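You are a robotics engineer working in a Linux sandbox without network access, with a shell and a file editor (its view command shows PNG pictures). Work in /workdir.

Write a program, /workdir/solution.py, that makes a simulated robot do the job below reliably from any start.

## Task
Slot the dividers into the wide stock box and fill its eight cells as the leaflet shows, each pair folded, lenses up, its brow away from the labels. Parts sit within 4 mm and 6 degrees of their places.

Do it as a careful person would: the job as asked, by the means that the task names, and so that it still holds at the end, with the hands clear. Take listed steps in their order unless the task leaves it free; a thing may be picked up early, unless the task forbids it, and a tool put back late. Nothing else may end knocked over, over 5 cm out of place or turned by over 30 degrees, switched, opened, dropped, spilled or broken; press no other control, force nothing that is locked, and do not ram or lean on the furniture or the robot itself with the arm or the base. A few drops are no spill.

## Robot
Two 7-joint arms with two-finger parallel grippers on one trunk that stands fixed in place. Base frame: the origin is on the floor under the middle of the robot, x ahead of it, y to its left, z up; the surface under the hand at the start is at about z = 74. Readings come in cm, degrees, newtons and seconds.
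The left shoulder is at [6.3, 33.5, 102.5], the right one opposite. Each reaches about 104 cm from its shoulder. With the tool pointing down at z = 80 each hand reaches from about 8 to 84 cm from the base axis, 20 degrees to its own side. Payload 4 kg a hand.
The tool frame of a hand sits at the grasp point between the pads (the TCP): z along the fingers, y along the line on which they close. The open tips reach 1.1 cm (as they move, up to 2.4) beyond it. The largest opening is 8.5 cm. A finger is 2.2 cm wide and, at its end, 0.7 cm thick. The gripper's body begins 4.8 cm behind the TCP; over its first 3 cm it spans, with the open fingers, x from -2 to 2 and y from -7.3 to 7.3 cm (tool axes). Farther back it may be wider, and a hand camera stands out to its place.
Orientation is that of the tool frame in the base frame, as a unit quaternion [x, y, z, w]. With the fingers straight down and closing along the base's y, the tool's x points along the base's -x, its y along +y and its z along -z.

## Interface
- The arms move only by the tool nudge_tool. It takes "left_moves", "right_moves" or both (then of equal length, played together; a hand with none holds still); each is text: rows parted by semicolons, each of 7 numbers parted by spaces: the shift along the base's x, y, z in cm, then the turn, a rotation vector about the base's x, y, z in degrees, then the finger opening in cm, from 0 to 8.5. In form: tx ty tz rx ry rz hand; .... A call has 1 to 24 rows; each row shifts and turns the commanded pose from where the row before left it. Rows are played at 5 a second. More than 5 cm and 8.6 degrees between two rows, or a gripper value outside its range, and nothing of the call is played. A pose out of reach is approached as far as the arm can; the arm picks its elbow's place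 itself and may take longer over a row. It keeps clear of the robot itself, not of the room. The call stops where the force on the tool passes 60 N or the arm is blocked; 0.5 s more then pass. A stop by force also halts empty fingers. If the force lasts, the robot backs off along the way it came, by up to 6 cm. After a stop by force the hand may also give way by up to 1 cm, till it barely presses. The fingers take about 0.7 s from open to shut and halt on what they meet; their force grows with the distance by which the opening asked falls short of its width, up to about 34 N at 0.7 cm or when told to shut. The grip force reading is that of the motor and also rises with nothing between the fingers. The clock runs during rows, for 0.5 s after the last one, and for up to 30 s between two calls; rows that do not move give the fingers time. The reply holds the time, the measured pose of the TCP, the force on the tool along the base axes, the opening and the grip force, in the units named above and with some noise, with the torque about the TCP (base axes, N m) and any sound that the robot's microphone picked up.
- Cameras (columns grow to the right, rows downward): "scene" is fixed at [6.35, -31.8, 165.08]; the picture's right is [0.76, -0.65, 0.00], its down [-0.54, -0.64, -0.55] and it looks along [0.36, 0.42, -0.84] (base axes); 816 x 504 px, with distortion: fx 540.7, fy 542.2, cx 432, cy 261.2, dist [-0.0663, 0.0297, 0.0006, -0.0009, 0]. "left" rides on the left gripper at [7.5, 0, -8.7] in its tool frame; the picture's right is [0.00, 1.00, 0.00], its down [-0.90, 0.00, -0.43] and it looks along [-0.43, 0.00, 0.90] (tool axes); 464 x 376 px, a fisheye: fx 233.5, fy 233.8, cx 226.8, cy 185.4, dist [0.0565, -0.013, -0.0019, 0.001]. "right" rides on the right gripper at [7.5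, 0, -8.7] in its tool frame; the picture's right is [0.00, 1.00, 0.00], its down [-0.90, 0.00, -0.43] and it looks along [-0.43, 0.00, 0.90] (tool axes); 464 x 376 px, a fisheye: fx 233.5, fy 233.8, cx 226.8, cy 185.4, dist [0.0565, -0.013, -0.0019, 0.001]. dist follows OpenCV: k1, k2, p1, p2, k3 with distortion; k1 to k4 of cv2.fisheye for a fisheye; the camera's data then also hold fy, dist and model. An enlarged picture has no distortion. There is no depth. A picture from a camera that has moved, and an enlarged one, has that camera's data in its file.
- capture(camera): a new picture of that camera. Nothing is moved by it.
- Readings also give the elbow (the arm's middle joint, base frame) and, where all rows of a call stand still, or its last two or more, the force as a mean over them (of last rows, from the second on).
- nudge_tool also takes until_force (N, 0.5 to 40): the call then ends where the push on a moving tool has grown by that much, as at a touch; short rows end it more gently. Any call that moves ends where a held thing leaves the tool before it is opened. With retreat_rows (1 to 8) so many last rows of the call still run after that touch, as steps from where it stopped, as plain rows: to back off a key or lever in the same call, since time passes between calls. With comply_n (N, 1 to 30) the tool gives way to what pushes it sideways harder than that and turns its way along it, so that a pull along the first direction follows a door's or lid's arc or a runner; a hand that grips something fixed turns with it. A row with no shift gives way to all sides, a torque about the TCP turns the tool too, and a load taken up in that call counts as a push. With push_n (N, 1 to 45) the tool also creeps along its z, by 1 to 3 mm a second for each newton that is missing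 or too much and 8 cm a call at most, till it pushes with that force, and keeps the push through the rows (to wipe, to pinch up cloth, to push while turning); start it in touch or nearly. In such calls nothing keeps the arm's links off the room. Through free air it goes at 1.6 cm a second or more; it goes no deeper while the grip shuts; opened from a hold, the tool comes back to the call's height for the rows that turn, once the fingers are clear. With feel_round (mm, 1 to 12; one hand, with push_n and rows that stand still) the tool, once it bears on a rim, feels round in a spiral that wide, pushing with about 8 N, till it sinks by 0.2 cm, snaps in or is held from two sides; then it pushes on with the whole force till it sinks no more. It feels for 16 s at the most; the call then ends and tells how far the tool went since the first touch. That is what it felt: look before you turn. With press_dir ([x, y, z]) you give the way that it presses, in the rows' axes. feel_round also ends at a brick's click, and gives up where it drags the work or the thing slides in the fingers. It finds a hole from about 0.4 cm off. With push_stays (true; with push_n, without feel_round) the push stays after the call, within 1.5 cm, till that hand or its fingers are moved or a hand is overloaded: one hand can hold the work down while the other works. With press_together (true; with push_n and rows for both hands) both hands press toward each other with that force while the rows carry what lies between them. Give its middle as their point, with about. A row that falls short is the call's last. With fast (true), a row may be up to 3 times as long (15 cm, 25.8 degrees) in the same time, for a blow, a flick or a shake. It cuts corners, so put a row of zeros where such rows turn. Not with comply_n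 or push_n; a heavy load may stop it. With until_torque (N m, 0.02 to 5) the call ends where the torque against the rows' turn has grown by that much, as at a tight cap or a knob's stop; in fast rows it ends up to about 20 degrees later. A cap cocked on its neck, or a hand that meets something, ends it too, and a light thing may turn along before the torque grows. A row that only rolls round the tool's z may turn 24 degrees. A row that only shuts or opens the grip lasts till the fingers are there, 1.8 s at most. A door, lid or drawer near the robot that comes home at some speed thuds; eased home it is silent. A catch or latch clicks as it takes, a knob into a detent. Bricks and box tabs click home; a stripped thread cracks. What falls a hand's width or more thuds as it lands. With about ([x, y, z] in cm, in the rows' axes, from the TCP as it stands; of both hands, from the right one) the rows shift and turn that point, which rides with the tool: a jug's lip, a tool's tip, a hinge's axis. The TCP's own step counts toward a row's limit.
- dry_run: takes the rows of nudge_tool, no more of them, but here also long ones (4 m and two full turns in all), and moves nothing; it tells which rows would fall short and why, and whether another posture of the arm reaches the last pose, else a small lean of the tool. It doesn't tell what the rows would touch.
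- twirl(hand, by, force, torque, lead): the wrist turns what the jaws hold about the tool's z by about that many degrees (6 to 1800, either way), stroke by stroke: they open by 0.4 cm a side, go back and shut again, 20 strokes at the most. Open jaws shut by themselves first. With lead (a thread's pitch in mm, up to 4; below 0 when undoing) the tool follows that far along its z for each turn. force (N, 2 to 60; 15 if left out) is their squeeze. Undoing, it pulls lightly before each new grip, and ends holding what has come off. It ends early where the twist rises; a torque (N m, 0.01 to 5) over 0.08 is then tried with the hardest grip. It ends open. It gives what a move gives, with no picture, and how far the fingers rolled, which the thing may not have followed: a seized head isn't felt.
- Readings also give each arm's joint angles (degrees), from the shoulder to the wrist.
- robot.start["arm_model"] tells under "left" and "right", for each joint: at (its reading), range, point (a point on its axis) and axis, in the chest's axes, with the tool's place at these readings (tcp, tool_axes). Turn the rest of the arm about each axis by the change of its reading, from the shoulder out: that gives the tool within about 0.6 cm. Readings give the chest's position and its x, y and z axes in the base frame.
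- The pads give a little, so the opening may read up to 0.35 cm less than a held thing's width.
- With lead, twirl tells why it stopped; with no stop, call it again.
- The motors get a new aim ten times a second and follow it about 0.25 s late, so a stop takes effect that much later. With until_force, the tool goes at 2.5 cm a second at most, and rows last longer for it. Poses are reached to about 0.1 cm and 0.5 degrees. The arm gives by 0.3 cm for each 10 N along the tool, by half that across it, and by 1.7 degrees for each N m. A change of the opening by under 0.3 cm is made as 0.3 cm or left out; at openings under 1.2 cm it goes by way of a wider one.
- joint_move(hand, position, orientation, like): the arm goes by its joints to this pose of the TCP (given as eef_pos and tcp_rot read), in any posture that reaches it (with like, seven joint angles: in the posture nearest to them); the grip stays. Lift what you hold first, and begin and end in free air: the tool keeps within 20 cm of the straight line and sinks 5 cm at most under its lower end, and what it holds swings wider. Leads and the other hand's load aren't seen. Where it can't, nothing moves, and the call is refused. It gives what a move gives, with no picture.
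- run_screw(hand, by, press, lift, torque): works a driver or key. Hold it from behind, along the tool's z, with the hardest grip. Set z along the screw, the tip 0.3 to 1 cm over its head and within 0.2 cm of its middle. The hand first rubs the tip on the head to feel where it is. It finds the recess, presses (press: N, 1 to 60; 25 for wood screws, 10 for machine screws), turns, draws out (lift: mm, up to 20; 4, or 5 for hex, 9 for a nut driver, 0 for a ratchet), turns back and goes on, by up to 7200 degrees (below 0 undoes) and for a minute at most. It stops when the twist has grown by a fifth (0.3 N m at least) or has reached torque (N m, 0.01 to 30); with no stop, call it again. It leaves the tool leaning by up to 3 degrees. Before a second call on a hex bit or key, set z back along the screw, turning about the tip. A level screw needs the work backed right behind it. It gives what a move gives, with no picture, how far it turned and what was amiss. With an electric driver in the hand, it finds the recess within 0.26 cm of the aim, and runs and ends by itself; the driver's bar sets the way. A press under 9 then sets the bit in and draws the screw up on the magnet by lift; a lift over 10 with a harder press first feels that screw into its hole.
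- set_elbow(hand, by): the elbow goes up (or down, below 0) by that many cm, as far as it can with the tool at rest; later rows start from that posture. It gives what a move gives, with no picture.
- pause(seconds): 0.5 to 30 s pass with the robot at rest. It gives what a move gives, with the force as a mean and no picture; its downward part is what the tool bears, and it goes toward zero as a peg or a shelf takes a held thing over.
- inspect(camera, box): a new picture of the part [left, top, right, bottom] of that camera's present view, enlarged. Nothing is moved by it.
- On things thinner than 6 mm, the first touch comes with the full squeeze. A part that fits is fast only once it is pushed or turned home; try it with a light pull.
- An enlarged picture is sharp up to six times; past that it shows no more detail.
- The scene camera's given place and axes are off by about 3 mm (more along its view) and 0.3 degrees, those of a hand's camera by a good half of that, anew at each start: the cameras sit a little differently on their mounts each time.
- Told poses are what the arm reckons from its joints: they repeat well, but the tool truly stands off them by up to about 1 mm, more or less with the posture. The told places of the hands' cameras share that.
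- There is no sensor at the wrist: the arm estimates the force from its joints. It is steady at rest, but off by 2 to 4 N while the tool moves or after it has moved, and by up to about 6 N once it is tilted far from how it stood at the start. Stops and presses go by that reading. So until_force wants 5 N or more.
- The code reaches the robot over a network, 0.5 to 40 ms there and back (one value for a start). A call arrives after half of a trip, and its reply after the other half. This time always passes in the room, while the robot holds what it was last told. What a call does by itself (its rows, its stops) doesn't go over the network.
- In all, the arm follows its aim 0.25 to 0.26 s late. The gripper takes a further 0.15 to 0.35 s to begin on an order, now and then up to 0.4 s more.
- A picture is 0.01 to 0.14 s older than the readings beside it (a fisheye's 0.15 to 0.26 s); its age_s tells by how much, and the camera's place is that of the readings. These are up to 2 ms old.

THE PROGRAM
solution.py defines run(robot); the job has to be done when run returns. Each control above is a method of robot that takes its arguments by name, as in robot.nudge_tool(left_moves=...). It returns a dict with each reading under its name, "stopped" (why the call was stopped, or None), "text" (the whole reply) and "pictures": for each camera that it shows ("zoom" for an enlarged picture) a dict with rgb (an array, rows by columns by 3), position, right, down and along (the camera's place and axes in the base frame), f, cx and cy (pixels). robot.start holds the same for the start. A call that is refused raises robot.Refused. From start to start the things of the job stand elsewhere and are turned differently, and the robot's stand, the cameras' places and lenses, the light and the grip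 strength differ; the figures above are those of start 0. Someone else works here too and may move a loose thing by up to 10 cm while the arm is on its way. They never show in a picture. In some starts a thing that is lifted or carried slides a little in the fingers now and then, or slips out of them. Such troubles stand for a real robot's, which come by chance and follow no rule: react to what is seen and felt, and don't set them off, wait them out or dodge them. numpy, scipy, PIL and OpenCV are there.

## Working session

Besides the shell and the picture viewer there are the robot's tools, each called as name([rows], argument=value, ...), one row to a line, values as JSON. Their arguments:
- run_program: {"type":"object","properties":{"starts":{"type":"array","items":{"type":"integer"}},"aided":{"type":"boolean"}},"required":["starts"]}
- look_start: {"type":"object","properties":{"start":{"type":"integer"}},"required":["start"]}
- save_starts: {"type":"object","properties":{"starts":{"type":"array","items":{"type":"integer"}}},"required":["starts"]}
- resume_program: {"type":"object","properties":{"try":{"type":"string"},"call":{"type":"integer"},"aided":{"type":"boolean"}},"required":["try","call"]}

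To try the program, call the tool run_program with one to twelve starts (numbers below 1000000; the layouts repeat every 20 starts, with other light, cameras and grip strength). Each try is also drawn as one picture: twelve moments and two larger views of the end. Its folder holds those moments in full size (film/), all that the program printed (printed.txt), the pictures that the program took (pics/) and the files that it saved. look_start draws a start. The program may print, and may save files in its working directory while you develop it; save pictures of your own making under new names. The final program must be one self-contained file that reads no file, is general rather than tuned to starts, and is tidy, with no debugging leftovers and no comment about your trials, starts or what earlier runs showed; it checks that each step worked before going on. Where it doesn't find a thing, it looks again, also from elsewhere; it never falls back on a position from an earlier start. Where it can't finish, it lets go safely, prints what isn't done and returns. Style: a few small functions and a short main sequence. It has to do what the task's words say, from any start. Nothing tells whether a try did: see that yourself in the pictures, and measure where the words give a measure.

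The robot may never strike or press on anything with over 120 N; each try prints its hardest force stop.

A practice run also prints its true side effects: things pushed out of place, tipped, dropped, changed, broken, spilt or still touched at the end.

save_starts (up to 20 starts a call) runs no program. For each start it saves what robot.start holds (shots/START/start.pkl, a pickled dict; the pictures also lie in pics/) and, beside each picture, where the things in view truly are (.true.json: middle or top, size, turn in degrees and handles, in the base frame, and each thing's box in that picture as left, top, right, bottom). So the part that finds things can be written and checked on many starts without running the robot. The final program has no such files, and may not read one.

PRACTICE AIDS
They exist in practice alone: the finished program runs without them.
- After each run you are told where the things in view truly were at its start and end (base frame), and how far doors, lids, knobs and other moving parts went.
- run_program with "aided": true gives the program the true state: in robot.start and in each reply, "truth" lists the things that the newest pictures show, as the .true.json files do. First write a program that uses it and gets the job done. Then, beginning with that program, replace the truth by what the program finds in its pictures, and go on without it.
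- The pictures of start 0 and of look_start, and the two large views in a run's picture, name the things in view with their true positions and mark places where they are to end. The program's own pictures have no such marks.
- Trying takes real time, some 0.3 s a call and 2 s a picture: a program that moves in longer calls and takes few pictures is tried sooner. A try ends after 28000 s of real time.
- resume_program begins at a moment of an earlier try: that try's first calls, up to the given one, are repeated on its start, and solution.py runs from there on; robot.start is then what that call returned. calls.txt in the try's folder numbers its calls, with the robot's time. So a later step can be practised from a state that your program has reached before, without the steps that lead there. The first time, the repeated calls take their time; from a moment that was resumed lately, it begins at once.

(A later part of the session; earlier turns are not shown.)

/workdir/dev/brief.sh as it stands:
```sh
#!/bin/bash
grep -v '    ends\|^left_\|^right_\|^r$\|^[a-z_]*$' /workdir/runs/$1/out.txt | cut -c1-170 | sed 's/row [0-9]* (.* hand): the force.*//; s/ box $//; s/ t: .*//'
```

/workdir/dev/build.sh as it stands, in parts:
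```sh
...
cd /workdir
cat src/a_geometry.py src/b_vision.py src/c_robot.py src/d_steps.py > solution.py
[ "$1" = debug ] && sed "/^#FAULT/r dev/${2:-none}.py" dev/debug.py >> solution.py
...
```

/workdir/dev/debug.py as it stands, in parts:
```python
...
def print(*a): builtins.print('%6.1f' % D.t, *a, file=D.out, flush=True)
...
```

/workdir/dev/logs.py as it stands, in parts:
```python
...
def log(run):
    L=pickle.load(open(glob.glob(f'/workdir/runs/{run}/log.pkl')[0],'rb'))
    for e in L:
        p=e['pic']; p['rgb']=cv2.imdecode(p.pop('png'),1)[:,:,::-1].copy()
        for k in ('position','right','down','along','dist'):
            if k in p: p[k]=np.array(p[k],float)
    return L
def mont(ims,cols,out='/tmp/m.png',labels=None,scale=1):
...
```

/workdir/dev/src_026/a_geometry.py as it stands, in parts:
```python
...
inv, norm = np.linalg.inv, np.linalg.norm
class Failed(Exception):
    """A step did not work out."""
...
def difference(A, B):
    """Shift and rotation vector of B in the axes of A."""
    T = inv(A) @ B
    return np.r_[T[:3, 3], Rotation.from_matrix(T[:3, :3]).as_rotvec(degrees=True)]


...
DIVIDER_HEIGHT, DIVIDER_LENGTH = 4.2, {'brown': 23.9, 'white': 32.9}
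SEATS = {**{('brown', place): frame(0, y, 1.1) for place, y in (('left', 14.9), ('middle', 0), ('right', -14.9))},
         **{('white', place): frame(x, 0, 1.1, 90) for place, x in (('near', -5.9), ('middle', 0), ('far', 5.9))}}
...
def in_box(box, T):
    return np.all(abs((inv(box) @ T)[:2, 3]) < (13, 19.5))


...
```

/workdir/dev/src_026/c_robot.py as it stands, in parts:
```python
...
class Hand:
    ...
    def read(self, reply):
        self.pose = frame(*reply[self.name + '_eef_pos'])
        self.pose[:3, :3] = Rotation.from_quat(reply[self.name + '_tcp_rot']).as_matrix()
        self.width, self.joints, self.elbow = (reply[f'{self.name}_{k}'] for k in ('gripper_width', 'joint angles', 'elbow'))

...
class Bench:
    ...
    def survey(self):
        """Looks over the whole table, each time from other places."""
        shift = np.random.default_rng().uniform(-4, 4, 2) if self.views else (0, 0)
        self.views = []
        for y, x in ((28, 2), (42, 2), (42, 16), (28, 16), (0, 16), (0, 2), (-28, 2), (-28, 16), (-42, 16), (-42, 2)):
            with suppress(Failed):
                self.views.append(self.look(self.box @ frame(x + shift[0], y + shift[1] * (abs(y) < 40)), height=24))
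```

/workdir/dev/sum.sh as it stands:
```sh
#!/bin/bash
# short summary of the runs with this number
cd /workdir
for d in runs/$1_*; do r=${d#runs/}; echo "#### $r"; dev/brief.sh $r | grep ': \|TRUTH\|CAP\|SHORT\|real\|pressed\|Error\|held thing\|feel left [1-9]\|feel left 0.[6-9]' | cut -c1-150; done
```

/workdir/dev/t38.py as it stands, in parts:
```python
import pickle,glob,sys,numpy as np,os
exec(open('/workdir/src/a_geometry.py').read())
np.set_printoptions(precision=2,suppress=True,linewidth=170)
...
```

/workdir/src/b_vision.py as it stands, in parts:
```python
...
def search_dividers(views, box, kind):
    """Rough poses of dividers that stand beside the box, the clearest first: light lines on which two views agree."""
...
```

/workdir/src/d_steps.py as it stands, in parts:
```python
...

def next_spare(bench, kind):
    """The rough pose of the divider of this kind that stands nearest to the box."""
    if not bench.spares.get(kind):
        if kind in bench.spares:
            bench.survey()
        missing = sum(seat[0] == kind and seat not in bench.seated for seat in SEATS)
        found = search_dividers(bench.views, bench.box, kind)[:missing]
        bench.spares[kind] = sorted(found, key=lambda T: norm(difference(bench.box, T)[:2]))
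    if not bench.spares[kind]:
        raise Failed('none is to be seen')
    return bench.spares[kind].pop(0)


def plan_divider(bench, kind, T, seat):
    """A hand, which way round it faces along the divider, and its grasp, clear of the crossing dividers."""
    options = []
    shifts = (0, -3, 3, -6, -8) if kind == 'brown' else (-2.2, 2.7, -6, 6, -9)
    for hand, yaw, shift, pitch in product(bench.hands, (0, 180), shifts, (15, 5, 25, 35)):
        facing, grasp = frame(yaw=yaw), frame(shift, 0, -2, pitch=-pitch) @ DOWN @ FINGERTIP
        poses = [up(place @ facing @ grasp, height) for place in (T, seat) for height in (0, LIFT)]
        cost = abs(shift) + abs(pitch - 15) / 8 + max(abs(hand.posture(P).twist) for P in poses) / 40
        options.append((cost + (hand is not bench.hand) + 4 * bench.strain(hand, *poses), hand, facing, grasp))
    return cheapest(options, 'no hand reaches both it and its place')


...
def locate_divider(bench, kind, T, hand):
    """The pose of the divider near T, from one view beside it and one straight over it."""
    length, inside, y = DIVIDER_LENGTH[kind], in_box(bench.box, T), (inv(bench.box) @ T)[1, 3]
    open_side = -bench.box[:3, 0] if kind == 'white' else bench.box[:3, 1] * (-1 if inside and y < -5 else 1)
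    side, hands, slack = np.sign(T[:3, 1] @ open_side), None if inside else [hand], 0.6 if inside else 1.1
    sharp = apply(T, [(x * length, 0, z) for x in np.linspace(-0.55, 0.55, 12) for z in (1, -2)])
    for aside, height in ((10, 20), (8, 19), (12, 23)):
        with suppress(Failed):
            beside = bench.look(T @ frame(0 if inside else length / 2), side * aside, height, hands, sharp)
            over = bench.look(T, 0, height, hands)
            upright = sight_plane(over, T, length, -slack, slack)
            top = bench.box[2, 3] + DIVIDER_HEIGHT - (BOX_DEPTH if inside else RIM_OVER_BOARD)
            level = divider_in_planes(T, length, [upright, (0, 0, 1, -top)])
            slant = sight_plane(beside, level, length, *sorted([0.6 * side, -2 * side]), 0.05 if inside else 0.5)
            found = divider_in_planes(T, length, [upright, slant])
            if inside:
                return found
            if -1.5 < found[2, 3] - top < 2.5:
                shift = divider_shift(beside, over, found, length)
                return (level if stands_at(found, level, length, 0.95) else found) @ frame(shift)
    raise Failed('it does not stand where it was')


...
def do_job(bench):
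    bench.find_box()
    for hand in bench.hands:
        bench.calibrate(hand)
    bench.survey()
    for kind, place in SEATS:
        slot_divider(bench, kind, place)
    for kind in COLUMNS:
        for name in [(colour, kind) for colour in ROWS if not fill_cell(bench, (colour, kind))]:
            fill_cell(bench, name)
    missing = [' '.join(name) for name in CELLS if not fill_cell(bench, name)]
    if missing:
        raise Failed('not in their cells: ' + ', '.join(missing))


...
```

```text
truly, at the end (base frame, cm): brown divider middle [50.2, 13.7, 77.4], turned 0.0 degrees; white divider middle [65.1, -1.3, 77.0], turned -90.0 degrees; brown divider middle [50.1, -1.2, 77.4], turned 0.0 degrees; white divider middle [68.2, -1.3, 77.0], turned -90.0 degrees; brown divider middle [50.1, -16.1, 77.4], turned 0.0 degrees; white divider middle [71.3, -1.3, 77.0], turned -90.0 degrees; red sunglasses middle [67.3, -28.1, 76.2], turned -94.0 degrees; yellow sunglasses middle [42.4, 25.5, 76.2], turned -94.0 degrees; green sunglasses middle [50.7, -28.1, 76.2], turned -96.0 degrees; blue sunglasses middle [59.0, 25.5, 76.2], turned -96.0 degrees; red reading glasses middle [73.7, 29.7, 75.4], turned 81.0 degrees; yellow reading glasses middle [59.1, -28.1, 76.2], turned -88.0 degrees; green reading glasses middle [50.8, 25.5, 76.2], turned -88.0 degrees; blue reading glasses middle [42.5, -28.1, 76.2], turned -85.0 degrees; right temple arm middle [43.2, 26.0, 75.7], turned to 87.6 degrees (shut 88.0, open 0.0); left temple arm middle [43.0, -28.5, 75.1], turned to 85.0 degrees (shut 85.0, open 0.0)
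truly, parts that move: right temple arm turns from 88 (shut) to 0 (open) degrees: 87.6 at the start, 87.6 to 87.7 on the way, 87.6 at the end; left temple arm turns from 85 (shut) to 0 (open) degrees: 85 at the start, 85 to 85 on the way, 85 at the end; right temple arm turns from 88 (shut) to 0 (open) degrees: 87.6 at the start, 87.6 to 87.6 on the way, 87.6 at the end; right temple arm turns from 88 (shut) to 0 (open) degrees: 87.6 at the start, 87.6 to 87.6 on the way, 87.6 at the end; right temple arm turns from 88 (shut) to 0 (open) degrees: 87.6 at the start, 87.6 to 87.6 on the way, 87.6 at the end; right temple arm turns from 88 (shut) to 0 (open) degrees: 87.6 at the start, 87.6 to 87.6 on the way, 87.6 at the end; left temple arm turns from 85 (shut) to 0 (open) degrees: 85 at the start, 85 to 85 on the way, 85 at the end; left temple arm turns from 85 (shut) to 0 (open) degrees: 85 at the start, 85 to 85 on the way, 85 at the end

start 102: the program ran to its end; ended at 538 s after 415 calls; force stops 0; side effects: none; picture: runs/028_start102/film.png
truly, at the start (base frame, cm): brown divider middle [38.0, -34.7, 77.0], turned 0.0 degrees; white divider middle [50.1, 3.7, 77.0], turned -90.0 degrees; brown divider middle [38.0, -38.2, 77.0], turned 0.0 degrees; white divider middle [53.2, 3.7, 77.0], turned -90.0 degrees; brown divider middle [38.0, -41.7, 77.0], turned 0.0 degrees; white divider middle [56.3, 3.7, 77.0], turned -90.0 degrees; red sunglasses middle [52.3, -23.1, 76.2], turned -94.0 degrees; yellow sunglasses middle [27.4, 30.5, 76.2], turned -94.0 degrees; green sunglasses middle [35.7, -23.1, 76.2], turned -96.0 degrees; blue sunglasses middle [44.0, 30.5, 76.2], turned -96.0 degrees; red reading glasses middle [52.4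, 30.5, 76.2], turned -85.0 degrees; yellow reading glasses middle [44.1, -23.1, 76.2], turned -88.0 degrees; green reading glasses middle [35.8, 30.5, 76.2], turned -88.0 degrees; blue reading glasses middle [27.5, -23.1, 76.2], turned -85.0 degrees; right temple arm middle [44.6, -22.5, 75.7], turned to 87.6 degrees (shut 88.0, open 0.0); left temple arm middle [44.6, -23.5, 75.1], turned to 85.0 degrees (shut 85.0, open 0.0)
truly, at the end (base frame, cm): brown divider middle [34.8, 18.1, 77.4], turned 0.0 degrees; white divider middle [28.9, 3.2, 77.4], turned -90.0 degrees; brown divider middle [34.9, 3.2, 77.4], turned 0.0 degrees; white divider middle [34.8, 3.2, 77.4], turned -90.0 degrees; brown divider middle [35.0, -11.6, 77.4], turned 0.0 degrees; white divider middle [40.7, 3.3, 77.4], turned -90.0 degrees; red sunglasses middle [26.0, 10.6, 76.6], turned -90.0 degrees; yellow sunglasses middle [31.7, 10.5, 76.6], turned -90.0 degrees; green sunglasses middle [37.5, 10.5, 76.6], turned -91.0 degrees; blue sunglasses middle [43.7, 10.7, 76.6], turned -90.0 degrees; red reading glasses middle [26.0, -4.4, 76.6], turned -90.0 degrees; yellow reading glasses middle [31.9, -4.3, 76.6], turned -90.0 degrees; green reading glasses middle [37.8, -4.2, 76.6], turned -89.0 degrees; blue reading glasses middle [43.9, -4.1, 76.6], turned -90.0 degrees; right temple arm middle [38.3, 11.0, 76.1], turned to 87.6 degrees (shut 88.0, open 0.0); right temple arm middle [44.5, 11.2, 76.1], turned to 87.6 degrees (shut 88.0, open 0.0)
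truly, parts that move: right temple arm turns from 88 (shut) to 0 (open) degrees: 87.6 at the start, 87.5 to 87.7 on the way, 87.6 at the end; left temple arm turns from 85 (shut) to 0 (open) degrees: 85 at the start, 84.9 to 85 on the way, 85 at the end; right temple arm turns from 88 (shut) to 0 (open) degrees: 87.6 at the start, 87.6 to 87.6 on the way, 87.6 at the end; right temple arm turns from 88 (shut) to 0 (open) degrees: 87.6 at the start, 87.6 to 87.6 on the way, 87.6 at the end; right temple arm turns from 88 (shut) to 0 (open) degrees: 87.6 at the start, 87.6 to 87.6 on the way, 87.6 at the end; left temple arm turns from 85 (shut) to 0 (open) degrees: 85 at the start, 85 to 85 on the way, 85 at the end; left temple arm turns from 85 (shut) to 0 (open) degrees: 85 at the start, 85 to 85 on the way, 85 at the end; right temple arm turns from 88 (shut) to 0 (open) degrees: 87.7 at the start, 87.7 to 87.7 on the way, 87.7 at the end

start 104: the program ran to its end; ended at 540 s after 409 calls; force stops 0; side effects: none; picture: runs/028_start104/film.png
truly, at the start (base frame, cm): brown divider middle [54.9, -39.4, 77.0], turned 12.0 degrees; white divider middle [58.8, 0.7, 77.0], turned -78.0 degrees; brown divider middle [55.7, -42.8, 77.0], turned 12.0 degrees; white divider middle [61.8, 1.3, 77.0], turned -78.0 degrees; brown divider middle [56.4, -46.2, 77.0], turned 12.0 degrees; white divider middle [64.8, 2.0, 77.0], turned -78.0 degrees; red sunglasses middle [66.5, -25.1, 76.2], turned -82.0 degrees; yellow sunglasses middle [31.0, 22.2, 76.2], turned -82.0 degrees; green sunglasses middle [50.3, -28.5, 76.2], turned -84.0 degrees; blue sunglasses middle [47.2, 25.6, 76.2], turned -84.0 degrees; red reading glasses middle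 [69.5, 32.3, 75.3], turned -138.0 degrees; yellow reading glasses middle [58.4, -26.8, 76.2], turned -76.0 degrees; green reading glasses middle [39.2, 23.9, 76.2], turned -76.0 degrees; blue reading glasses middle [42.2, -30.2, 76.2], turned -73.0 degrees; right temple arm middle [51.0, -27.9, 75.7], turned to 87.6 degrees (shut 88.0, open 0.0); right temple arm middle [42.5, -29.6, 75.7], turned to 87.6 degrees (shut 88.0, open 0.0)
truly, at the end (base frame, cm): brown divider middle [40.8, 12.8, 77.4], turned 12.0 degrees; white divider middle [37.9, -2.9, 77.4], turned -78.0 degrees; brown divider middle [43.7, -1.8, 77.4], turned 12.0 degrees; white divider middle [43.7, -1.8, 77.4], turned -79.0 degrees; brown divider middle [46.6, -16.4, 77.4], turned 12.0 degrees; white divider middle [49.5, -0.6, 77.4], turned -79.0 degrees; red sunglasses middle [33.6, 3.7, 76.6], turned -78.0 degrees; yellow sunglasses middle [39.2, 4.8, 76.6], turned -79.0 degrees; green sunglasses middle [45.1, 6.1, 76.6], turned -78.0 degrees; blue sunglasses middle [50.9, 7.2, 76.6], turned -79.0 degrees; red reading glasses middle [36.8, -10.7, 76.6], turned -78.0 degrees; yellow reading glasses middle [42.3, -9.6, 76.6], turned -78.0 degrees; green reading glasses middle [48.1, -8.4, 76.6], turned -78.0 degrees; blue reading glasses middle [53.9, -7.4, 76.6], turned -78.0 degrees; right temple arm middle [45.8, 6.8, 76.1], turned to 87.6 degrees (shut 88.0, open 0.0); right temple arm middle [51.6, 7.9, 76.1], turned to 87.6 degrees (shut 88.0, open 0.0)
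truly, parts that move: right temple arm turns from 88 (shut) to 0 (open) degrees: 87.6 at the start, 87.6 to 87.6 on the way, 87.6 at the end; right temple arm turns from 88 (shut) to 0 (open) degrees: 87.6 at the start, 87.6 to 87.6 on the way, 87.6 at the end; right temple arm turns from 88 (shut) to 0 (open) degrees: 87.6 at the start, 87.5 to 87.7 on the way, 87.6 at the end; left temple arm turns from 85 (shut) to 0 (open) degrees: 85 at the start, 84.8 to 85 on the way, 85 at the end; right temple arm turns from 88 (shut) to 0 (open) degrees: 87.6 at the start, 87.6 to 87.6 on the way, 87.6 at the end; right temple arm turns from 88 (shut) to 0 (open) degrees: 87.6 at the start, 87.6 to 87.6 on the way, 87.6 at the end; right temple arm turns from 88 (shut) to 0 (open) degrees: 87.6 at the start, 87.6 to 87.6 on the way, 87.6 at the end; right temple arm turns from 88 (shut) to 0 (open) degrees: 87.6 at the start, 87.6 to 87.6 on the way, 87.6 at the end

start 110: the program ran to its end; ended at 342 s after 325 calls; force stops 0; side effects: none; picture: runs/028_start110/film.png
truly, at the start (base frame, cm): brown divider middle [48.0, -39.7, 77.0], turned 0.0 degrees; white divider middle [60.1, -1.3, 77.0], turned -90.0 degrees; brown divider middle [48.0, -43.2, 77.0], turned 0.0 degrees; white divider middle [63.2, -1.3, 77.0], turned -90.0 degrees; brown divider middle [48.0, -46.7, 77.0], turned 0.0 degrees; white divider middle [66.3, -1.3, 77.0], turned -90.0 degrees; red sunglasses middle [62.3, -28.1, 76.2], turned -94.0 degrees; yellow sunglasses middle [37.4, 25.5, 76.2], turned -94.0 degrees; green sunglasses middle [45.7, -28.1, 76.2], turned -96.0 degrees; blue sunglasses middle [54.0, 25.5, 76.2], turned -96.0 degrees; red reading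 glasses middle [71.9, 25.0, 75.3], turned 37.0 degrees; yellow reading glasses middle [54.1, -28.1, 76.2], turned -88.0 degrees; green reading glasses middle [45.8, 25.5, 76.2], turned -88.0 degrees; blue reading glasses middle [37.5, -28.1, 76.2], turned -85.0 degrees; right temple arm middle [54.6, -27.5, 75.7], turned to 87.6 degrees (shut 88.0, open 0.0); left temple arm middle [46.5, -28.6, 75.1], turned to 85.0 degrees (shut 85.0, open 0.0)
truly, at the end (base frame, cm): brown divider middle [44.8, 13.3, 77.4], turned 0.0 degrees; white divider middle [60.1, -1.3, 77.0], turned -90.0 degrees; brown divider middle [44.9, -1.6, 77.4], turned 0.0 degrees; white divider middle [63.2, -1.3, 77.0], turned -90.0 degrees; brown divider middle [45.0, -16.5, 77.4], turned 0.0 degrees; white divider middle [66.3, -1.3, 77.0], turned -90.0 degrees; red sunglasses middle [62.3, -28.1, 76.2], turned -94.0 degrees; yellow sunglasses middle [37.4, 25.5, 76.2], turned -94.0 degrees; green sunglasses middle [45.7, -28.1, 76.2], turned -96.0 degrees; blue sunglasses middle [54.0, 25.5, 76.2], turned -96.0 degrees; red reading glasses middle [71.9, 25.0, 75.3], turned 37.0 degrees; yellow reading glasses middle [54.1, -28.1, 76.2], turned -88.0 degrees; green reading glasses middle [45.7, 25.5, 76.2], turned -88.0 degrees; blue reading glasses middle [37.5, -28.1, 76.2], turned -85.0 degrees; right temple arm middle [38.2, 26.0, 75.7], turned to 87.6 degrees (shut 88.0, open 0.0); left temple arm middle [38.0, -28.5, 75.1], turned to 85.0 degrees (shut 85.0, open 0.0)
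truly, parts that move: right temple arm turns from 88 (shut) to 0 (open) degrees: 87.6 at the start, 87.6 to 87.6 on the way, 87.6 at the end; left temple arm turns from 85 (shut) to 0 (open) degrees: 85 at the start, 85 to 85 on the way, 85 at the end; right temple arm turns from 88 (shut) to 0 (open) degrees: 87.6 at the start, 87.6 to 87.6 on the way, 87.6 at the end; right temple arm turns from 88 (shut) to 0 (open) degrees: 87.6 at the start, 87.6 to 87.6 on the way, 87.6 at the end; right temple arm turns from 88 (shut) to 0 (open) degrees: 87.6 at the start, 87.6 to 87.6 on the way, 87.6 at the end; left temple arm turns from 85 (shut) to 0 (open) degrees: 85 at the start, 85 to 85 on the way, 85 at the end; left temple arm turns from 85 (shut) to 0 (open) degrees: 85 at the start, 85 to 85 on the way, 85 at the end; right temple arm turns from 88 (shut) to 0 (open) degrees: 87.6 at the start, 87.6 to 87.6 on the way, 87.6 at the end

start 111: the program ran to its end; ended at 576 s after 437 calls; force stops 0; side effects: none; picture: runs/028_start111/film.png
truly, at the start (base frame, cm): brown divider middle [58.0, -24.7, 77.0], turned 0.0 degrees; white divider middle [70.1, 13.7, 77.0], turned -90.0 degrees; brown divider middle [58.0, -28.2, 77.0], turned 0.0 degrees; white divider middle [73.2, 13.7, 77.0], turned -90.0 degrees; brown divider middle [58.0, -31.7, 77.0], turned 0.0 degrees; white divider middle [76.3, 13.7, 77.0], turned -90.0 degrees; red sunglasses middle [72.3, -13.1, 76.2], turned -94.0 degrees; yellow sunglasses middle [47.4, 40.5, 76.2], turned -94.0 degrees; green sunglasses middle [55.7, -13.1, 76.2], turned -96.0 degrees; blue sunglasses middle [64.0, 40.5, 76.2], turned -96.0 degrees; red reading glasses middle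 [82.7, 38.0, 75.3], turned 11.0 degrees; yellow reading glasses middle [64.1, -13.1, 76.2], turned -88.0 degrees; green reading glasses middle [55.8, 40.5, 76.2], turned -88.0 degrees; blue reading glasses middle [47.5, -13.1, 76.2], turned -85.0 degrees; right temple arm middle [47.9, -12.5, 75.7], turned to 87.6 degrees (shut 88.0, open 0.0); left temple arm middle [48.0, -13.5, 75.1], turned to 85.0 degrees (shut 85.0, open 0.0)
truly, at the end (base frame, cm): brown divider middle [55.5, 29.0, 77.4], turned -1.0 degrees; white divider middle [49.3, 14.3, 77.4], turned -91.0 degrees; brown divider middle [55.2, 14.1, 77.4], turned -1.0 degrees; white divider middle [55.2, 14.2, 77.4], turned -91.0 degrees; brown divider middle [55.0, -0.7, 77.4], turned -1.0 degrees; white divider middle [61.2, 14.0, 77.4], turned -91.0 degrees; red sunglasses middle [46.6, 21.6, 76.6], turned -90.0 degrees; yellow sunglasses middle [52.4, 21.6, 76.6], turned -92.0 degrees; green sunglasses middle [58.2, 21.4, 76.6], turned -92.0 degrees; blue sunglasses middle [64.2, 21.3, 76.6], turned -92.0 degrees; red reading glasses middle [46.3, 6.8, 76.6], turned -91.0 degrees; yellow reading glasses middle [52.1, 6.8, 76.6], turned -92.0 degrees; green reading glasses middle [58.0, 6.6, 76.6], turned -92.0 degrees; blue reading glasses middle [63.9, 6.6, 76.6], turned -91.0 degrees; left temple arm middle [46.8, 6.4, 75.5], turned to 85.0 degrees (shut 85.0, open 0.0); right temple arm middle [46.8, 7.3, 76.1], turned to 87.7 degrees (shut 88.0, open 0.0)
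truly, parts that move: right temple arm turns from 88 (shut) to 0 (open) degrees: 87.6 at the start, 87.5 to 87.7 on the way, 87.7 at the end; left temple arm turns from 85 (shut) to 0 (open) degrees: 85 at the start, 83.2 to 85 on the way, 85 at the end; right temple arm turns from 88 (shut) to 0 (open) degrees: 87.6 at the start, 87.6 to 87.6 on the way, 87.6 at the end; right temple arm turns from 88 (shut) to 0 (open) degrees: 87.6 at the start, 87.6 to 87.6 on the way, 87.6 at the end; right temple arm turns from 88 (shut) to 0 (open) degrees: 87.6 at the start, 87.6 to 87.6 on the way, 87.6 at the end; right temple arm turns from 88 (shut) to 0 (open) degrees: 87.6 at the start, 87.6 to 87.6 on the way, 87.6 at the end; left temple arm turns from 85 (shut) to 0 (open) degrees: 85 at the start, 85 to 85 on the way, 85 at the end; left temple arm turns from 85 (shut) to 0 (open) degrees: 85 at the start, 85 to 85 on the way, 85 at the end

start 115: the program ran to its end; ended at 540 s after 410 calls; force stops 0; side effects: none; picture: runs/028_start115/film.png
truly, at the start (base frame, cm): brown divider middle [59.9, -44.4, 77.0], turned 12.0 degrees; white divider middle [63.8, -4.3, 77.0], turned -78.0 degrees; brown divider middle [60.7, -47.8, 77.0], turned 12.0 degrees; white divider middle [66.8, -3.7, 77.0], turned -78.0 degrees; brown divider middle [61.4, -51.2, 77.0], turned 12.0 degrees; white divider middle [69.8, -3.0, 77.0], turned -78.0 degrees; red sunglasses middle [71.5, -30.1, 76.2], turned -82.0 degrees; yellow sunglasses middle [36.0, 17.2, 76.2], turned -82.0 degrees; green sunglasses middle [55.3, -33.5, 76.2], turned -84.0 degrees; blue sunglasses middle [52.2, 20.6, 76.2], turned -84.0 degrees; red reading glasses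 middle [72.7, 21.4, 75.3], turned -109.0 degrees; yellow reading glasses middle [63.4, -31.8, 76.2], turned -76.0 degrees; green reading glasses middle [44.2, 18.9, 76.2], turned -76.0 degrees; blue reading glasses middle [47.2, -35.2, 76.2], turned -73.0 degrees; right temple arm middle [47.5, -34.6, 75.7], turned to 87.6 degrees (shut 88.0, open 0.0); left temple arm middle [47.8, -35.5, 75.1], turned to 85.0 degrees (shut 85.0, open 0.0)
truly, at the end (base frame, cm): brown divider middle [45.5, 7.7, 77.4], turned 12.0 degrees; white divider middle [42.8, -8.1, 77.4], turned -78.0 degrees; brown divider middle [48.7, -6.8, 77.4], turned 12.0 degrees; white divider middle [48.6, -6.8, 77.4], turned -78.0 degrees; brown divider middle [51.8, -21.4, 77.4], turned 12.0 degrees; white divider middle [54.5, -5.6, 77.4], turned -78.0 degrees; red sunglasses middle [38.5, -1.6, 76.6], turned -77.0 degrees; yellow sunglasses middle [44.2, -0.3, 76.6], turned -78.0 degrees; green sunglasses middle [50.0, 1.1, 76.6], turned -78.0 degrees; blue sunglasses middle [55.6, 2.2, 76.6], turned -77.0 degrees; red reading glasses middle [41.5, -16.1, 76.6], turned -77.0 degrees; yellow reading glasses middle [47.4, -14.7, 76.6], turned -77.0 degrees; green reading glasses middle [53.2, -13.5, 76.6], turned -78.0 degrees; blue reading glasses middle [58.9, -12.2, 76.6], turned -78.0 degrees; right temple arm middle [50.6, 1.8, 76.1], turned to 87.6 degrees (shut 88.0, open 0.0); right temple arm middle [39.2, -0.9, 76.1], turned to 87.6 degrees (shut 88.0, open 0.0)
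truly, parts that move: right temple arm turns from 88 (shut) to 0 (open) degrees: 87.6 at the start, 87.5 to 87.7 on the way, 87.6 at the end; left temple arm turns from 85 (shut) to 0 (open) degrees: 85 at the start, 84.9 to 85 on the way, 85 at the end; right temple arm turns from 88 (shut) to 0 (open) degrees: 87.6 at the start, 87.6 to 87.6 on the way, 87.6 at the end; right temple arm turns from 88 (shut) to 0 (open) degrees: 87.6 at the start, 87.6 to 87.6 on the way, 87.6 at the end; right temple arm turns from 88 (shut) to 0 (open) degrees: 87.6 at the start, 87.6 to 87.6 on the way, 87.6 at the end; left temple arm turns from 85 (shut) to 0 (open) degrees: 85 at the start, 85 to 85 on the way, 85 at the end; left temple arm turns from 85 (shut) to 0 (open) degrees: 85 at the start, 85 to 85 on the way, 85 at the end; right temple arm turns from 88 (shut) to 0 (open) degrees: 87.6 at the start, 87.6 to 87.6 on the way, 87.6 at the end

start 117: the program ran to its end; ended at 535 s after 415 calls; force stops 0; side effects: none; picture: runs/028_start117/film.png
truly, at the start (base frame, cm): brown divider middle [48.0, -39.7, 77.0], turned 0.0 degrees; white divider middle [60.1, -1.3, 77.0], turned -90.0 degrees; brown divider middle [48.0, -43.2, 77.0], turned 0.0 degrees; white divider middle [63.2, -1.3, 77.0], turned -90.0 degrees; brown divider middle [48.0, -46.7, 77.0], turned 0.0 degrees; white divider middle [66.3, -1.3, 77.0], turned -90.0 degrees; red sunglasses middle [62.3, -28.1, 76.2], turned -94.0 degrees; yellow sunglasses middle [37.4, 25.5, 76.2], turned -94.0 degrees; green sunglasses middle [45.7, -28.1, 76.2], turned -96.0 degrees; blue sunglasses middle [54.0, 25.5, 76.2], turned -96.0 degrees; red reading glasses middle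 [71.0, 31.4, 75.5], turned -104.0 degrees; yellow reading glasses middle [54.1, -28.1, 76.2], turned -88.0 degrees; green reading glasses middle [45.8, 25.5, 76.2], turned -88.0 degrees; blue reading glasses middle [37.5, -28.1, 76.2], turned -85.0 degrees; right temple arm middle [54.6, -27.5, 75.7], turned to 87.6 degrees (shut 88.0, open 0.0); right temple arm middle [37.9, -27.5, 75.7], turned to 87.6 degrees (shut 88.0, open 0.0)
truly, at the end (base frame, cm): brown divider middle [45.1, 14.7, 77.4], turned -1.0 degrees; white divider middle [38.9, -0.1, 77.4], turned -91.0 degrees; brown divider middle [44.9, -0.2, 77.4], turned -1.0 degrees; white divider middle [44.8, -0.2, 77.4], turned -91.0 degrees; brown divider middle [44.7, -15.1, 77.4], turned -1.0 degrees; white divider middle [50.8, -0.2, 77.4], turned -91.0 degrees; red sunglasses middle [36.2, 7.3, 76.6], turned -91.0 degrees; yellow sunglasses middle [41.9, 7.2, 76.6], turned -90.0 degrees; green sunglasses middle [47.8, 7.1, 76.6], turned -91.0 degrees; blue sunglasses middle [53.8, 7.0, 76.6], turned -91.0 degrees; red reading glasses middle [36.0, -7.6, 76.6], turned -90.0 degrees; yellow reading glasses middle [41.8, -7.6, 76.6], turned -90.0 degrees; green reading glasses middle [47.7, -7.7, 76.6], turned -90.0 degrees; blue reading glasses middle [53.6, -7.8, 76.6], turned -90.0 degrees; right temple arm middle [37.0, 7.9, 76.1], turned to 87.6 degrees (shut 88.0, open 0.0); right temple arm middle [42.7, 7.8, 76.1], turned to 87.6 degrees (shut 88.0, open 0.0)
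truly, parts that move: right temple arm turns from 88 (shut) to 0 (open) degrees: 87.6 at the start, 87.6 to 87.6 on the way, 87.6 at the end; right temple arm turns from 88 (shut) to 0 (open) degrees: 87.6 at the start, 87.6 to 87.6 on the way, 87.6 at the end; right temple arm turns from 88 (shut) to 0 (open) degrees: 87.6 at the start, 87.5 to 87.7 on the way, 87.6 at the end; left temple arm turns from 85 (shut) to 0 (open) degrees: 85 at the start, 84.9 to 85 on the way, 85 at the end; right temple arm turns from 88 (shut) to 0 (open) degrees: 87.6 at the start, 87.6 to 87.6 on the way, 87.6 at the end; right temple arm turns from 88 (shut) to 0 (open) degrees: 87.6 at the start, 87.6 to 87.6 on the way, 87.6 at the end; right temple arm turns from 88 (shut) to 0 (open) degrees: 87.6 at the start, 87.6 to 87.6 on the way, 87.6 at the end; right temple arm turns from 88 (shut) to 0 (open) degrees: 87.6 at the start, 87.6 to 87.6 on the way, 87.6 at the end

start 118: the program ran to its end; ended at 554 s after 399 calls; force stops 0; side effects: none; picture: runs/028_start118/film.png
truly, at the start (base frame, cm): brown divider middle [43.0, -29.7, 77.0], turned 0.0 degrees; white divider middle [55.1, 8.7, 77.0], turned -90.0 degrees; brown divider middle [43.0, -33.2, 77.0], turned 0.0 degrees; white divider middle [58.2, 8.7, 77.0], turned -90.0 degrees; brown divider middle [43.0, -36.7, 77.0], turned 0.0 degrees; white divider middle [61.3, 8.7, 77.0], turned -90.0 degrees; red sunglasses middle [57.3, -18.1, 76.2], turned -94.0 degrees; yellow sunglasses middle [32.4, 35.5, 76.2], turned -94.0 degrees; green sunglasses middle [40.7, -18.1, 76.2], turned -96.0 degrees; blue sunglasses middle [49.0, 35.5, 76.2], turned -96.0 degrees; red reading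 glasses middle [65.9, 36.5, 75.6], turned -130.0 degrees; yellow reading glasses middle [49.1, -18.1, 76.2], turned -88.0 degrees; green reading glasses middle [40.8, 35.5, 76.2], turned -88.0 degrees; blue reading glasses middle [32.5, -18.1, 76.2], turned -85.0 degrees; right temple arm middle [49.6, -17.5, 75.7], turned to 87.6 degrees (shut 88.0, open 0.0); left temple arm middle [49.6, -18.5, 75.1], turned to 85.0 degrees (shut 85.0, open 0.0)
truly, at the end (base frame, cm): brown divider middle [39.8, 23.6, 77.4], turned 0.0 degrees; white divider middle [33.9, 8.8, 77.4], turned -90.0 degrees; brown divider middle [39.7, 8.7, 77.4], turned 0.0 degrees; white divider middle [39.8, 8.8, 77.4], turned -90.0 degrees; brown divider middle [39.6, -6.2, 77.4], turned 0.0 degrees; white divider middle [45.7, 8.7, 77.4], turned -90.0 degrees; red sunglasses middle [30.9, 16.4, 76.6], turned -90.0 degrees; yellow sunglasses middle [36.9, 16.0, 76.6], turned -91.0 degrees; green sunglasses middle [42.7, 16.2, 76.6], turned -90.0 degrees; blue sunglasses middle [48.8, 16.0, 76.6], turned -91.0 degrees; red reading glasses middle [31.1, 1.3, 76.6], turned -90.0 degrees; yellow reading glasses middle [36.8, 1.4, 76.6], turned -90.0 degrees; green reading glasses middle [42.7, 1.3, 76.6], turned -90.0 degrees; blue reading glasses middle [48.6, 1.3, 76.6], turned -90.0 degrees; right temple arm middle [37.7, 16.5, 76.1], turned to 87.6 degrees (shut 88.0, open 0.0); left temple arm middle [43.2, 0.9, 75.5], turned to 85.0 degrees (shut 85.0, open 0.0)
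truly, parts that move: right temple arm turns from 88 (shut) to 0 (open) degrees: 87.6 at the start, 87.5 to 87.7 on the way, 87.6 at the end; left temple arm turns from 85 (shut) to 0 (open) degrees: 85 at the start, 84.8 to 85 on the way, 85 at the end; right temple arm turns from 88 (shut) to 0 (open) degrees: 87.6 at the start, 87.6 to 87.6 on the way, 87.6 at the end; right temple arm turns from 88 (shut) to 0 (open) degrees: 87.6 at the start, 87.6 to 87.6 on the way, 87.6 at the end; right temple arm turns from 88 (shut) to 0 (open) degrees: 87.6 at the start, 87.6 to 87.6 on the way, 87.6 at the end; left temple arm turns from 85 (shut) to 0 (open) degrees: 85 at the start, 85 to 85 on the way, 85 at the end; left temple arm turns from 85 (shut) to 0 (open) degrees: 85 at the start, 85 to 85 on the way, 85 at the end; right temple arm turns from 88 (shut) to 0 (open) degrees: 87.6 at the start, 87.6 to 87.6 on the way, 87.6 at the end

start 119: the program ran to its end; ended at 529 s after 409 calls; force stops 0; side effects: none; picture: runs/028_start119/film.png
truly, at the start (base frame, cm): brown divider middle [53.0, -29.7, 77.0], turned 0.0 degrees; white divider middle [65.1, 8.7, 77.0], turned -90.0 degrees; brown divider middle [53.0, -33.2, 77.0], turned 0.0 degrees; white divider middle [68.2, 8.7, 77.0], turned -90.0 degrees; brown divider middle [53.0, -36.7, 77.0], turned 0.0 degrees; white divider middle [71.3, 8.7, 77.0], turned -90.0 degrees; red sunglasses middle [67.3, -18.1, 76.2], turned -94.0 degrees; yellow sunglasses middle [42.4, 35.5, 76.2], turned -94.0 degrees; green sunglasses middle [50.7, -18.1, 76.2], turned -96.0 degrees; blue sunglasses middle [59.0, 35.5, 76.2], turned -96.0 degrees; red reading glasses middle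 [67.4, 35.5, 76.2], turned -85.0 degrees; yellow reading glasses middle [59.1, -18.1, 76.2], turned -88.0 degrees; green reading glasses middle [50.8, 35.5, 76.2], turned -88.0 degrees; blue reading glasses middle [42.5, -18.1, 76.2], turned -85.0 degrees; right temple arm middle [59.6, -17.5, 75.7], turned to 87.6 degrees (shut 88.0, open 0.0); right temple arm middle [43.2, 36.0, 75.7], turned to 87.6 degrees (shut 88.0, open 0.0)
truly, at the end (base frame, cm): brown divider middle [49.8, 24.4, 77.4], turned 0.0 degrees; white divider middle [43.9, 9.5, 77.4], turned -90.0 degrees; brown divider middle [49.8, 9.5, 77.4], turned 0.0 degrees; white divider middle [49.8, 9.5, 77.4], turned -90.0 degrees; brown divider middle [49.8, -5.4, 77.4], turned 0.0 degrees; white divider middle [55.7, 9.5, 77.4], turned -90.0 degrees; red sunglasses middle [40.9, 16.9, 76.6], turned -90.0 degrees; yellow sunglasses middle [46.8, 16.8, 76.6], turned -89.0 degrees; green sunglasses middle [52.8, 17.0, 76.6], turned -90.0 degrees; blue sunglasses middle [58.7, 16.7, 76.6], turned -90.0 degrees; red reading glasses middle [41.0, 2.0, 76.6], turned -90.0 degrees; yellow reading glasses middle [46.8, 2.1, 76.6], turned -90.0 degrees; green reading glasses middle [52.6, 2.0, 76.6], turned -89.0 degrees; blue reading glasses middle [58.6, 2.0, 76.6], turned -90.0 degrees; right temple arm middle [41.7, 17.4, 76.1], turned to 87.6 degrees (shut 88.0, open 0.0); left temple arm middle [41.5, 1.6, 75.5], turned to 85.0 degrees (shut 85.0, open 0.0)
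truly, parts that move: right temple arm turns from 88 (shut) to 0 (open) degrees: 87.6 at the start, 87.6 to 87.6 on the way, 87.6 at the end; right temple arm turns from 88 (shut) to 0 (open) degrees: 87.6 at the start, 87.6 to 87.6 on the way, 87.6 at the end; right temple arm turns from 88 (shut) to 0 (open) degrees: 87.6 at the start, 87.6 to 87.6 on the way, 87.6 at the end; right temple arm turns from 88 (shut) to 0 (open) degrees: 87.6 at the start, 87.5 to 87.7 on the way, 87.6 at the end; left temple arm turns from 85 (shut) to 0 (open) degrees: 85 at the start, 84.9 to 85 on the way, 85 at the end; right temple arm turns from 88 (shut) to 0 (open) degrees: 87.6 at the start, 87.6 to 87.6 on the way, 87.6 at the end; right temple arm turns from 88 (shut) to 0 (open) degrees: 87.6 at the start, 87.6 to 87.6 on the way, 87.6 at the end; right temple arm turns from 88 (shut) to 0 (open) degrees: 87.6 at the start, 87.6 to 87.6 on the way, 87.6 at the end
```

```bash
cd /workdir; dev/sum.sh 028; for s in 101 110; do dev/brief.sh 028_start$s | grep -A14 'white divider near' | head -24; done
```

```text
#### 028_start100
 107.3     stop call 80 right [47.9, -28.12, 87.25] F [1.9, 0.3, -2.2] w 0.0 row 5 (right hand): the held thing left the tool; the commanded pose is n
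 107.3 middle brown divider: the right hand was stopped on its way
 359.0 yellow sunglasses: it has moved
 547.4 Done: all dividers and all pairs are in their places.
 550.9 real 1233 cpu 42 calls 426 pics 110 elbow 29
#### 028_start101
 181.2 near white divider: the fingers did not close on it
 199.6 near white divider: it does not stand where it was
 214.8 near white divider: it does not stand where it was
 230.0 near white divider: it does not stand where it was
 245.0 near white divider: it does not stand where it was
 260.1 near white divider: it does not stand where it was
 275.4 near white divider: it does not stand where it was
 278.6 The box is not finished: the near white divider is not in its place.
 281.9 real 759 cpu 19 calls 281 pics 76 elbow 38
#### 028_start102
 326.5 yellow sunglasses: it has moved
 341.8     feel left 1.63 w 5.71
 341.8 yellow sunglasses: the fingers did not come down beside its lens
 533.9 Done: all dividers and all pairs are in their places.
 537.9 real 1195 cpu 44 calls 415 pics 111 elbow 34
#### 028_start104
 412.8 green reading glasses: it has moved
 535.3 Done: all dividers and all pairs are in their places.
 539.6 real 1197 cpu 42 calls 409 pics 108 elbow 42
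#### 028_start108
 213.1     stop call 171 left [63.21, 11.6, 87.08] F [-1.2, 0.1, 0.2] w 0.0 row 5 (left hand): the held thing left the tool; the commanded pose is now
 213.1 middle white divider: the left hand was stopped on its way
 519.0 Done: all dividers and all pairs are in their places.
 522.5 real 1179 cpu 41 calls 409 pics 105 elbow 31
#### 028_start110
 129.3     feel left 1.46 w 0.29
 173.8     stop call 138 right [47.88, -46.69, 87.26] F [0.0, 1.5, -0.6] w 0.0 row 5 (right hand): the held thing left the tool; the commanded pose is
 173.8 right brown divider: the right hand was stopped on its way
 230.2 near white divider: the fingers did not close on it
 248.7 near white divider: it does not stand where it was
 265.6 near white divider: it does not stand where it was
 282.5 near white divider: it does not stand where it was
 299.2 near white divider: it does not stand where it was
 317.9 near white divider: it does not stand where it was
 335.2 near white divider: it does not stand where it was
 338.5 The box is not finished: the near white divider is not in its place.
 341.8 real 854 cpu 21 calls 325 pics 82 elbow 37
#### 028_start111
 441.9 green reading glasses: it has moved
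 571.9 Done: all dividers and all pairs are in their places.
 576.5 real 1231 cpu 46 calls 437 pics 117 elbow 31
#### 028_start114
 529.6 Done: all dividers and all pairs are in their places.
 533.5 real 1185 cpu 43 calls 411 pics 107 elbow 35
#### 028_start115
 375.4 red sunglasses: it has moved
 535.8 Done: all dividers and all pairs are in their places.
 539.9 real 1148 cpu 43 calls 410 pics 107 elbow 48
#### 028_start117
 531.1 Done: all dividers and all pairs are in their places.
 535.4 real 1215 cpu 41 calls 415 pics 108 elbow 41
#### 028_start118
 550.6 Done: all dividers and all pairs are in their places.
 554.4 real 1181 cpu 42 calls 399 pics 102 elbow 30
#### 028_start119
 281.5 blue sunglasses: it has moved
 524.1 Done: all dividers and all pairs are in their places.
 528.7 real 1190 cpu 42 calls 409 pics 107 elbow 33
 164.2 == white divider near call 127
 164.2   plan right yaw 0 grasp [-2.82 0.00 0.32]
 174.1   divider at [12.46 0.05 0.70] yaw 90.0 pitch 0.0 from rough [0.12 0.57 0.10] err [-0.27 -3.00 -0.01] true top 79.1 tilt 0 box [-0.16 0.12 0.01 -0.01]
 181.2 near white divider: the fingers did not close on it
 186.1   plan right yaw 0 grasp [-2.82 0.00 0.32]
 192.7     set_elbow right [-0 33 -40 104 13 42 48] -> [14 28 -18 104 -6 42 65]
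 199.6 near white divider: it does not stand where it was
 202.9   plan right yaw 0 grasp [-2.82 0.00 0.32]
 214.8 near white divider: it does not stand where it was
 218.0   plan right yaw 0 grasp [-2.82 0.00 0.32]
 230.0 near white divider: it does not stand where it was
 233.2   plan right yaw 0 grasp [-2.82 0.00 0.32]
 245.0 near white divider: it does not stand where it was
 248.2   plan right yaw 0 grasp [-2.82 0.00 0.32]
 260.1 near white divider: it does not stand where it was
 215.3 == white divider near call 171
 215.3   plan right yaw 0 grasp [-2.82 0.00 0.32]
 223.6   divider at [12.44 0.18 0.70] yaw 89.6 pitch -0.0 from rough [0.26 0.77 -0.03] err [0.00 -3.28 0.11] true top 79.1 tilt 0 box [0.08 -0.01 -0.11 -0.10]
 230.2 near white divider: the fingers did not close on it
 235.1   plan right yaw 0 grasp [-2.82 0.00 0.32]
 248.7 near white divider: it does not stand where it was
 251.9   plan right yaw 0 grasp [-2.82 0.00 0.32]
 265.6 near white divider: it does not stand where it was
 268.9   plan right yaw 0 grasp [-2.82 0.00 0.32]
 282.5 near white divider: it does not stand where it was
 285.8   plan right yaw 0 grasp [-2.82 0.00 0.32]
 299.2 near white divider: it does not stand where it was
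 302.5   plan right yaw 0 grasp [-2.82 0.00 0.32]
 310.6     set_elbow right [-1 28 -42 112 12 39 46] -> [16 24 -18 112 -8 38 64]
 317.9 near white divider: it does not stand where it was
```

```bash
cd /workdir; sed -n '/brown divider middle/,/brown divider right/p' runs/028_start110/out.txt | cut -c1-150; dev/brief.sh 028_start102 | sed -n '/== yellow sung/,/== red sung/p' | head -24
```

```text
 101.1 == brown divider middle call 69
 101.1   plan right yaw 0 grasp [-0.21 0.00 0.39]
 107.7     ends [-0.00 0.10 -0.00 0.35] True
 107.7   divider at [2.75 -41.87 0.70] yaw 0.1 pitch -0.0 from rough [-1.29 0.19 0.09] err [-0.13 -0.05 0.13] true top 79.1 tilt 0 box 
 128.3     stop call 93 right [45.12, -1.35, 81.13] F [-1.7, 0.6, 3.2] w 0.29 row 15 (right hand): the force on the tool changed by as much as was ask
 129.3     stop call 94 right [45.12, -1.36, 81.13] F [-2.1, -0.3, 2.9] w 0.29 row 2 (right hand): the force on the tool changed by as much as was ask
 129.3     feel left 1.46 w 0.29
 132.6   plan right yaw 0 grasp [-0.62 0.00 0.32]
 136.1   divider at [0.22 -0.30 2.62] yaw 0.1 pitch -6.4 from rough [0.00 -0.02 1.49] err [-0.28 0.06 -0.07] true top 82.3 tilt 7 box [-0.05 0.23 -0.0
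 136.1     ends [-0.31 0.19 -0.28 2.85] False
 136.1     ends [-0.31 0.19 -0.28 2.85] False
 155.1     stop call 119 right [44.48, -1.5, 79.9] F [-1.0, 0.8, 2.5] w 0.29 row 15 (right hand): the force on the tool changed by as much as was aske
 155.1     feel left 0.25 w 0.29
 158.0   plan right yaw 0 grasp [-0.62 0.00 0.32]
 161.5   divider at [-0.14 -0.12 0.95] yaw 0.0 pitch 0.5 from rough [-0.00 -0.03 -0.14] err [-0.59 0.08 0.10] true top 79.5 tilt 0 box [0.82 0.03 0.05
 161.5     ends [-0.12 -0.05 -0.11 -0.25] True
 161.5 == brown divider right call 128
 314.1 == yellow sunglasses call 260
 321.1   located score 0.92 to cell [-4.24 19.94 -2.01 -1.46 -0.42 -4.26] err [-0.05 0.02 -0.06 0.55] tilt 3/5
 323.6   range 0.91 [0.02 -0.00 0.05 0.96 -1.23 -0.59] err [-0.03 0.01 -0.02 -0.03] tilt 4/5
 323.6   plan left grasp [-1.24 3.37 0.67] axis [-0.26 0.13 -0.96] flip False place None
 326.5 yellow sunglasses: it has moved
 334.1   located score 0.90 to cell [-0.87 18.49 -1.77 -0.79 -0.06 0.08] err [-0.05 0.08 -0.00 0.72] tilt 4/5
 336.4   range 0.90 [-0.03 -0.01 -0.03 0.61 -0.81 -0.41] err [-0.07 0.07 -0.03 0.32] tilt 4/5
 336.4   plan left grasp [-0.74 3.37 0.67] axis [-0.26 0.13 -0.96] flip False place None
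 339.3   confirm 0.91 [0.10 -0.05 0.12 -0.20 -0.55 0.12] err [0.03 0.01 0.09 0.44] tilt 4/5
 340.8     stop call 279 left [30.86, 31.87, 79.81] F [2.2, -0.1, 1.4] w 5.71 
 341.8     stop call 280 left [30.84, 31.85, 79.8] F [0.6, 2.1, 1.0] w 5.71 
 341.8     feel left 1.63 w 5.71
 341.8 yellow sunglasses: the fingers did not come down beside its lens
 348.0   located score 0.90 to cell [-0.82 18.48 -1.72 -1.05 -0.16 0.19] err [0.12 0.06 0.04 0.71] tilt 3/5
 350.4   range 0.89 [-0.06 0.02 -0.05 0.77 -0.96 -0.62] err [0.06 0.08 -0.01 0.10] tilt 4/5
 350.4   plan left grasp [-1.19 3.38 0.86] axis [-0.26 0.05 -0.96] flip False place None
 353.4   confirm 0.90 [0.04 0.00 0.08 -0.08 -0.13 0.40] err [0.10 0.07 0.07 0.50] tilt 4/5
 355.2   confirm 0.88 [0.03 -0.06 -0.12 -0.69 0.07 0.64] err [0.13 0.02 -0.05 1.13] tilt 4/5
 360.1   held score 0.90 [-0.12 0.05 0.14 0.32 -0.32 0.38] w 5.04 err [0.27 0.08 0.11 0.85] tilt 4/4
 364.4     stop call 297 left [30.81, 13.6, 78.75] F [0.7, 0.3, 1.5] w 5.04 
 364.4     feel left 0.27 w 5.04
 369.3   located score 0.86 to cell [-0.25 -0.12 0.44 1.24 -0.10 -0.64] err [-0.00 0.13 0.37 -0.06] tilt 6/5
 369.3 == red sunglasses call 301
 517.2 == yellow sunglasses call 401
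```

```bash
cd /workdir; python - <<'EOF'
p='src/d_steps.py'; s=open(p).read()
old=s[s.index('def next_spare'):s.index('def plan_divider')]
new='''def next_spare(bench, kind):
    """The rough pose of the divider of this kind that stands nearest to the box."""
    if not bench.spares.get(kind):
        bench.survey()
        for sort in DIVIDER_LENGTH:
            missing = sum(seat[0] == sort and seat not in bench.seated for seat in SEATS)
            found = search_dividers(bench.views, bench.box, sort)[:missing]
            bench.spares[sort] = sorted(found, key=lambda T: norm(difference(bench.box, T)[:2]))
    if not bench.spares[kind]:
        raise Failed('none is to be seen')
    return bench.spares[kind].pop(0)


'''
s=s.replace(old,new).replace("    bench.survey()\n    for kind, place in SEATS","    for kind, place in SEATS")
s=s.replace("if -1.5 < found[2, 3] - top < 2.5:","if -1.5 < found[2, 3] - top < 2.5 and not in_box(bench.box, found):")
open(p,'w').write(s)
p='src/a_geometry.py'; s=open(p).read()
s=s.replace("< (13, 19.5))","< (13.4, 19.5))")
open(p,'w').write(s)
EOF
grep -n 'divider at\|divider:' runs/014_start11/out.txt | cut -c1-170 | tail -12; python - <<'EOF'
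exec(open('/workdir/dev/com.py').read())
L=log('014_start11'); ims=[]
for i,e in enumerate(L):
    if 199<e['t']<215: ims.append(e['pic']['rgb']); print(i,e['tag'],[(t['centre'],t['tilt'],t['yaw']) for t in e['truth'] if t['name']=='white divider'])
mont(ims[:4],2,scale=1.5)
EOF
```

```text
24: 140.4   divider at [-0.33 -15.08 0.89] yaw -0.1 pitch -0.2 from rough [0.00 -0.21 -0.18] err [0.28 0.00 0.27] true top 79.5 tilt 0 box [0.20 -0.12 -0.07 0.18]
27: 151.9   divider at [14.01 2.50 0.25] yaw -90.2 pitch -0.3 from rough [-2.87 -0.12 -0.40] err [2.49 -0.08 0.46] true top 79.1 tilt 0 box [-0.03 -0.28 -0.02 0.29]
31: 156.3 near white divider: the fingers did not come down beside it
33: 160.6   divider at [14.00 5.52 0.28] yaw -90.1 pitch 0.1 from rough [-3.03 -0.03 0.06] err [5.52 -0.06 0.44] true top 79.1 tilt 0 box [-0.03 -0.26 -0.00 0.23]
37: 165.5 near white divider: the fingers did not come down beside it
39: 172.7   divider at [14.00 9.53 0.13] yaw -90.3 pitch -0.0 from rough [-3.97 0.05 -0.15] err [9.49 -0.07 0.57] true top 79.1 tilt 0 box [0.01 -0.29 0.01 0.21]
43: 177.2 near white divider: the fingers did not come down beside it
45: 187.1 near white divider: it does not stand where it was
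47: 190.0   divider at [17.11 2.62 0.45] yaw -90.1 pitch -0.0 from rough [-2.69 -0.06 -0.15] err [2.52 -0.04 0.23] true top 79.1 tilt 0 box [-0.07 -0.38 0.04 0.27]
49: 198.8 near white divider: the left hand was stopped on its way
51: 205.5 near white divider: it does not stand where it was
54: 213.8   divider at [20.21 0.45 0.43] yaw -90.3 pitch -0.1 from rough [-1.12 -0.20 -0.19] err [0.86 -0.00 0.26] true top 79.1 tilt 0 box [-0.11 0.08 0.02 0.39]
49 locate_divider [([70.1, 13.7, 77.0], 0, -90.0), ([62.5, 12.8, 79.7], 90, -89.0), ([76.3, 13.7, 77.0], 0, -90.0)]
50 locate_divider [([70.1, 13.7, 77.0], 0, -90.0), ([62.5, 12.8, 79.7], 90, -89.0), ([76.3, 13.7, 77.0], 0, -90.0)]
51 locate_divider [([70.1, 13.7, 77.0], 0, -90.0), ([62.5, 12.8, 79.7], 90, -89.0), ([76.3, 13.7, 77.0], 0, -90.0)]
52 locate_divider [([70.1, 13.7, 77.0], 0, -90.0), ([62.5, 12.8, 79.7], 90, -89.0), ([76.3, 13.7, 77.0], 0, -90.0)]
53 locate_divider [([70.1, 13.7, 77.0], 0, -90.0), ([62.5, 12.8, 79.7], 90, -89.0), ([76.3, 13.7, 77.0], 0, -90.0)]
54 locate_divider [([70.1, 13.7, 77.0], 0, -90.0), ([62.5, 12.8, 79.7], 90, -89.0), ([76.3, 13.7, 77.0], 0, -90.0)]
55 locate_divider [([70.1, 13.7, 77.0], 0, -90.0), ([62.5, 12.8, 79.7], 90, -89.0), ([76.3, 13.7, 77.0], 0, -90.0)]
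56 locate_divider [([70.1, 13.7, 77.0], 0, -90.0), ([62.5, 12.8, 79.7], 90, -89.0), ([76.3, 13.7, 77.0], 0, -90.0)]
57 locate_divider [([70.1, 13.7, 77.0], 0, -90.0), ([62.5, 12.8, 79.7], 90, -89.0), ([76.3, 13.7, 77.0], 0, -90.0)]
```

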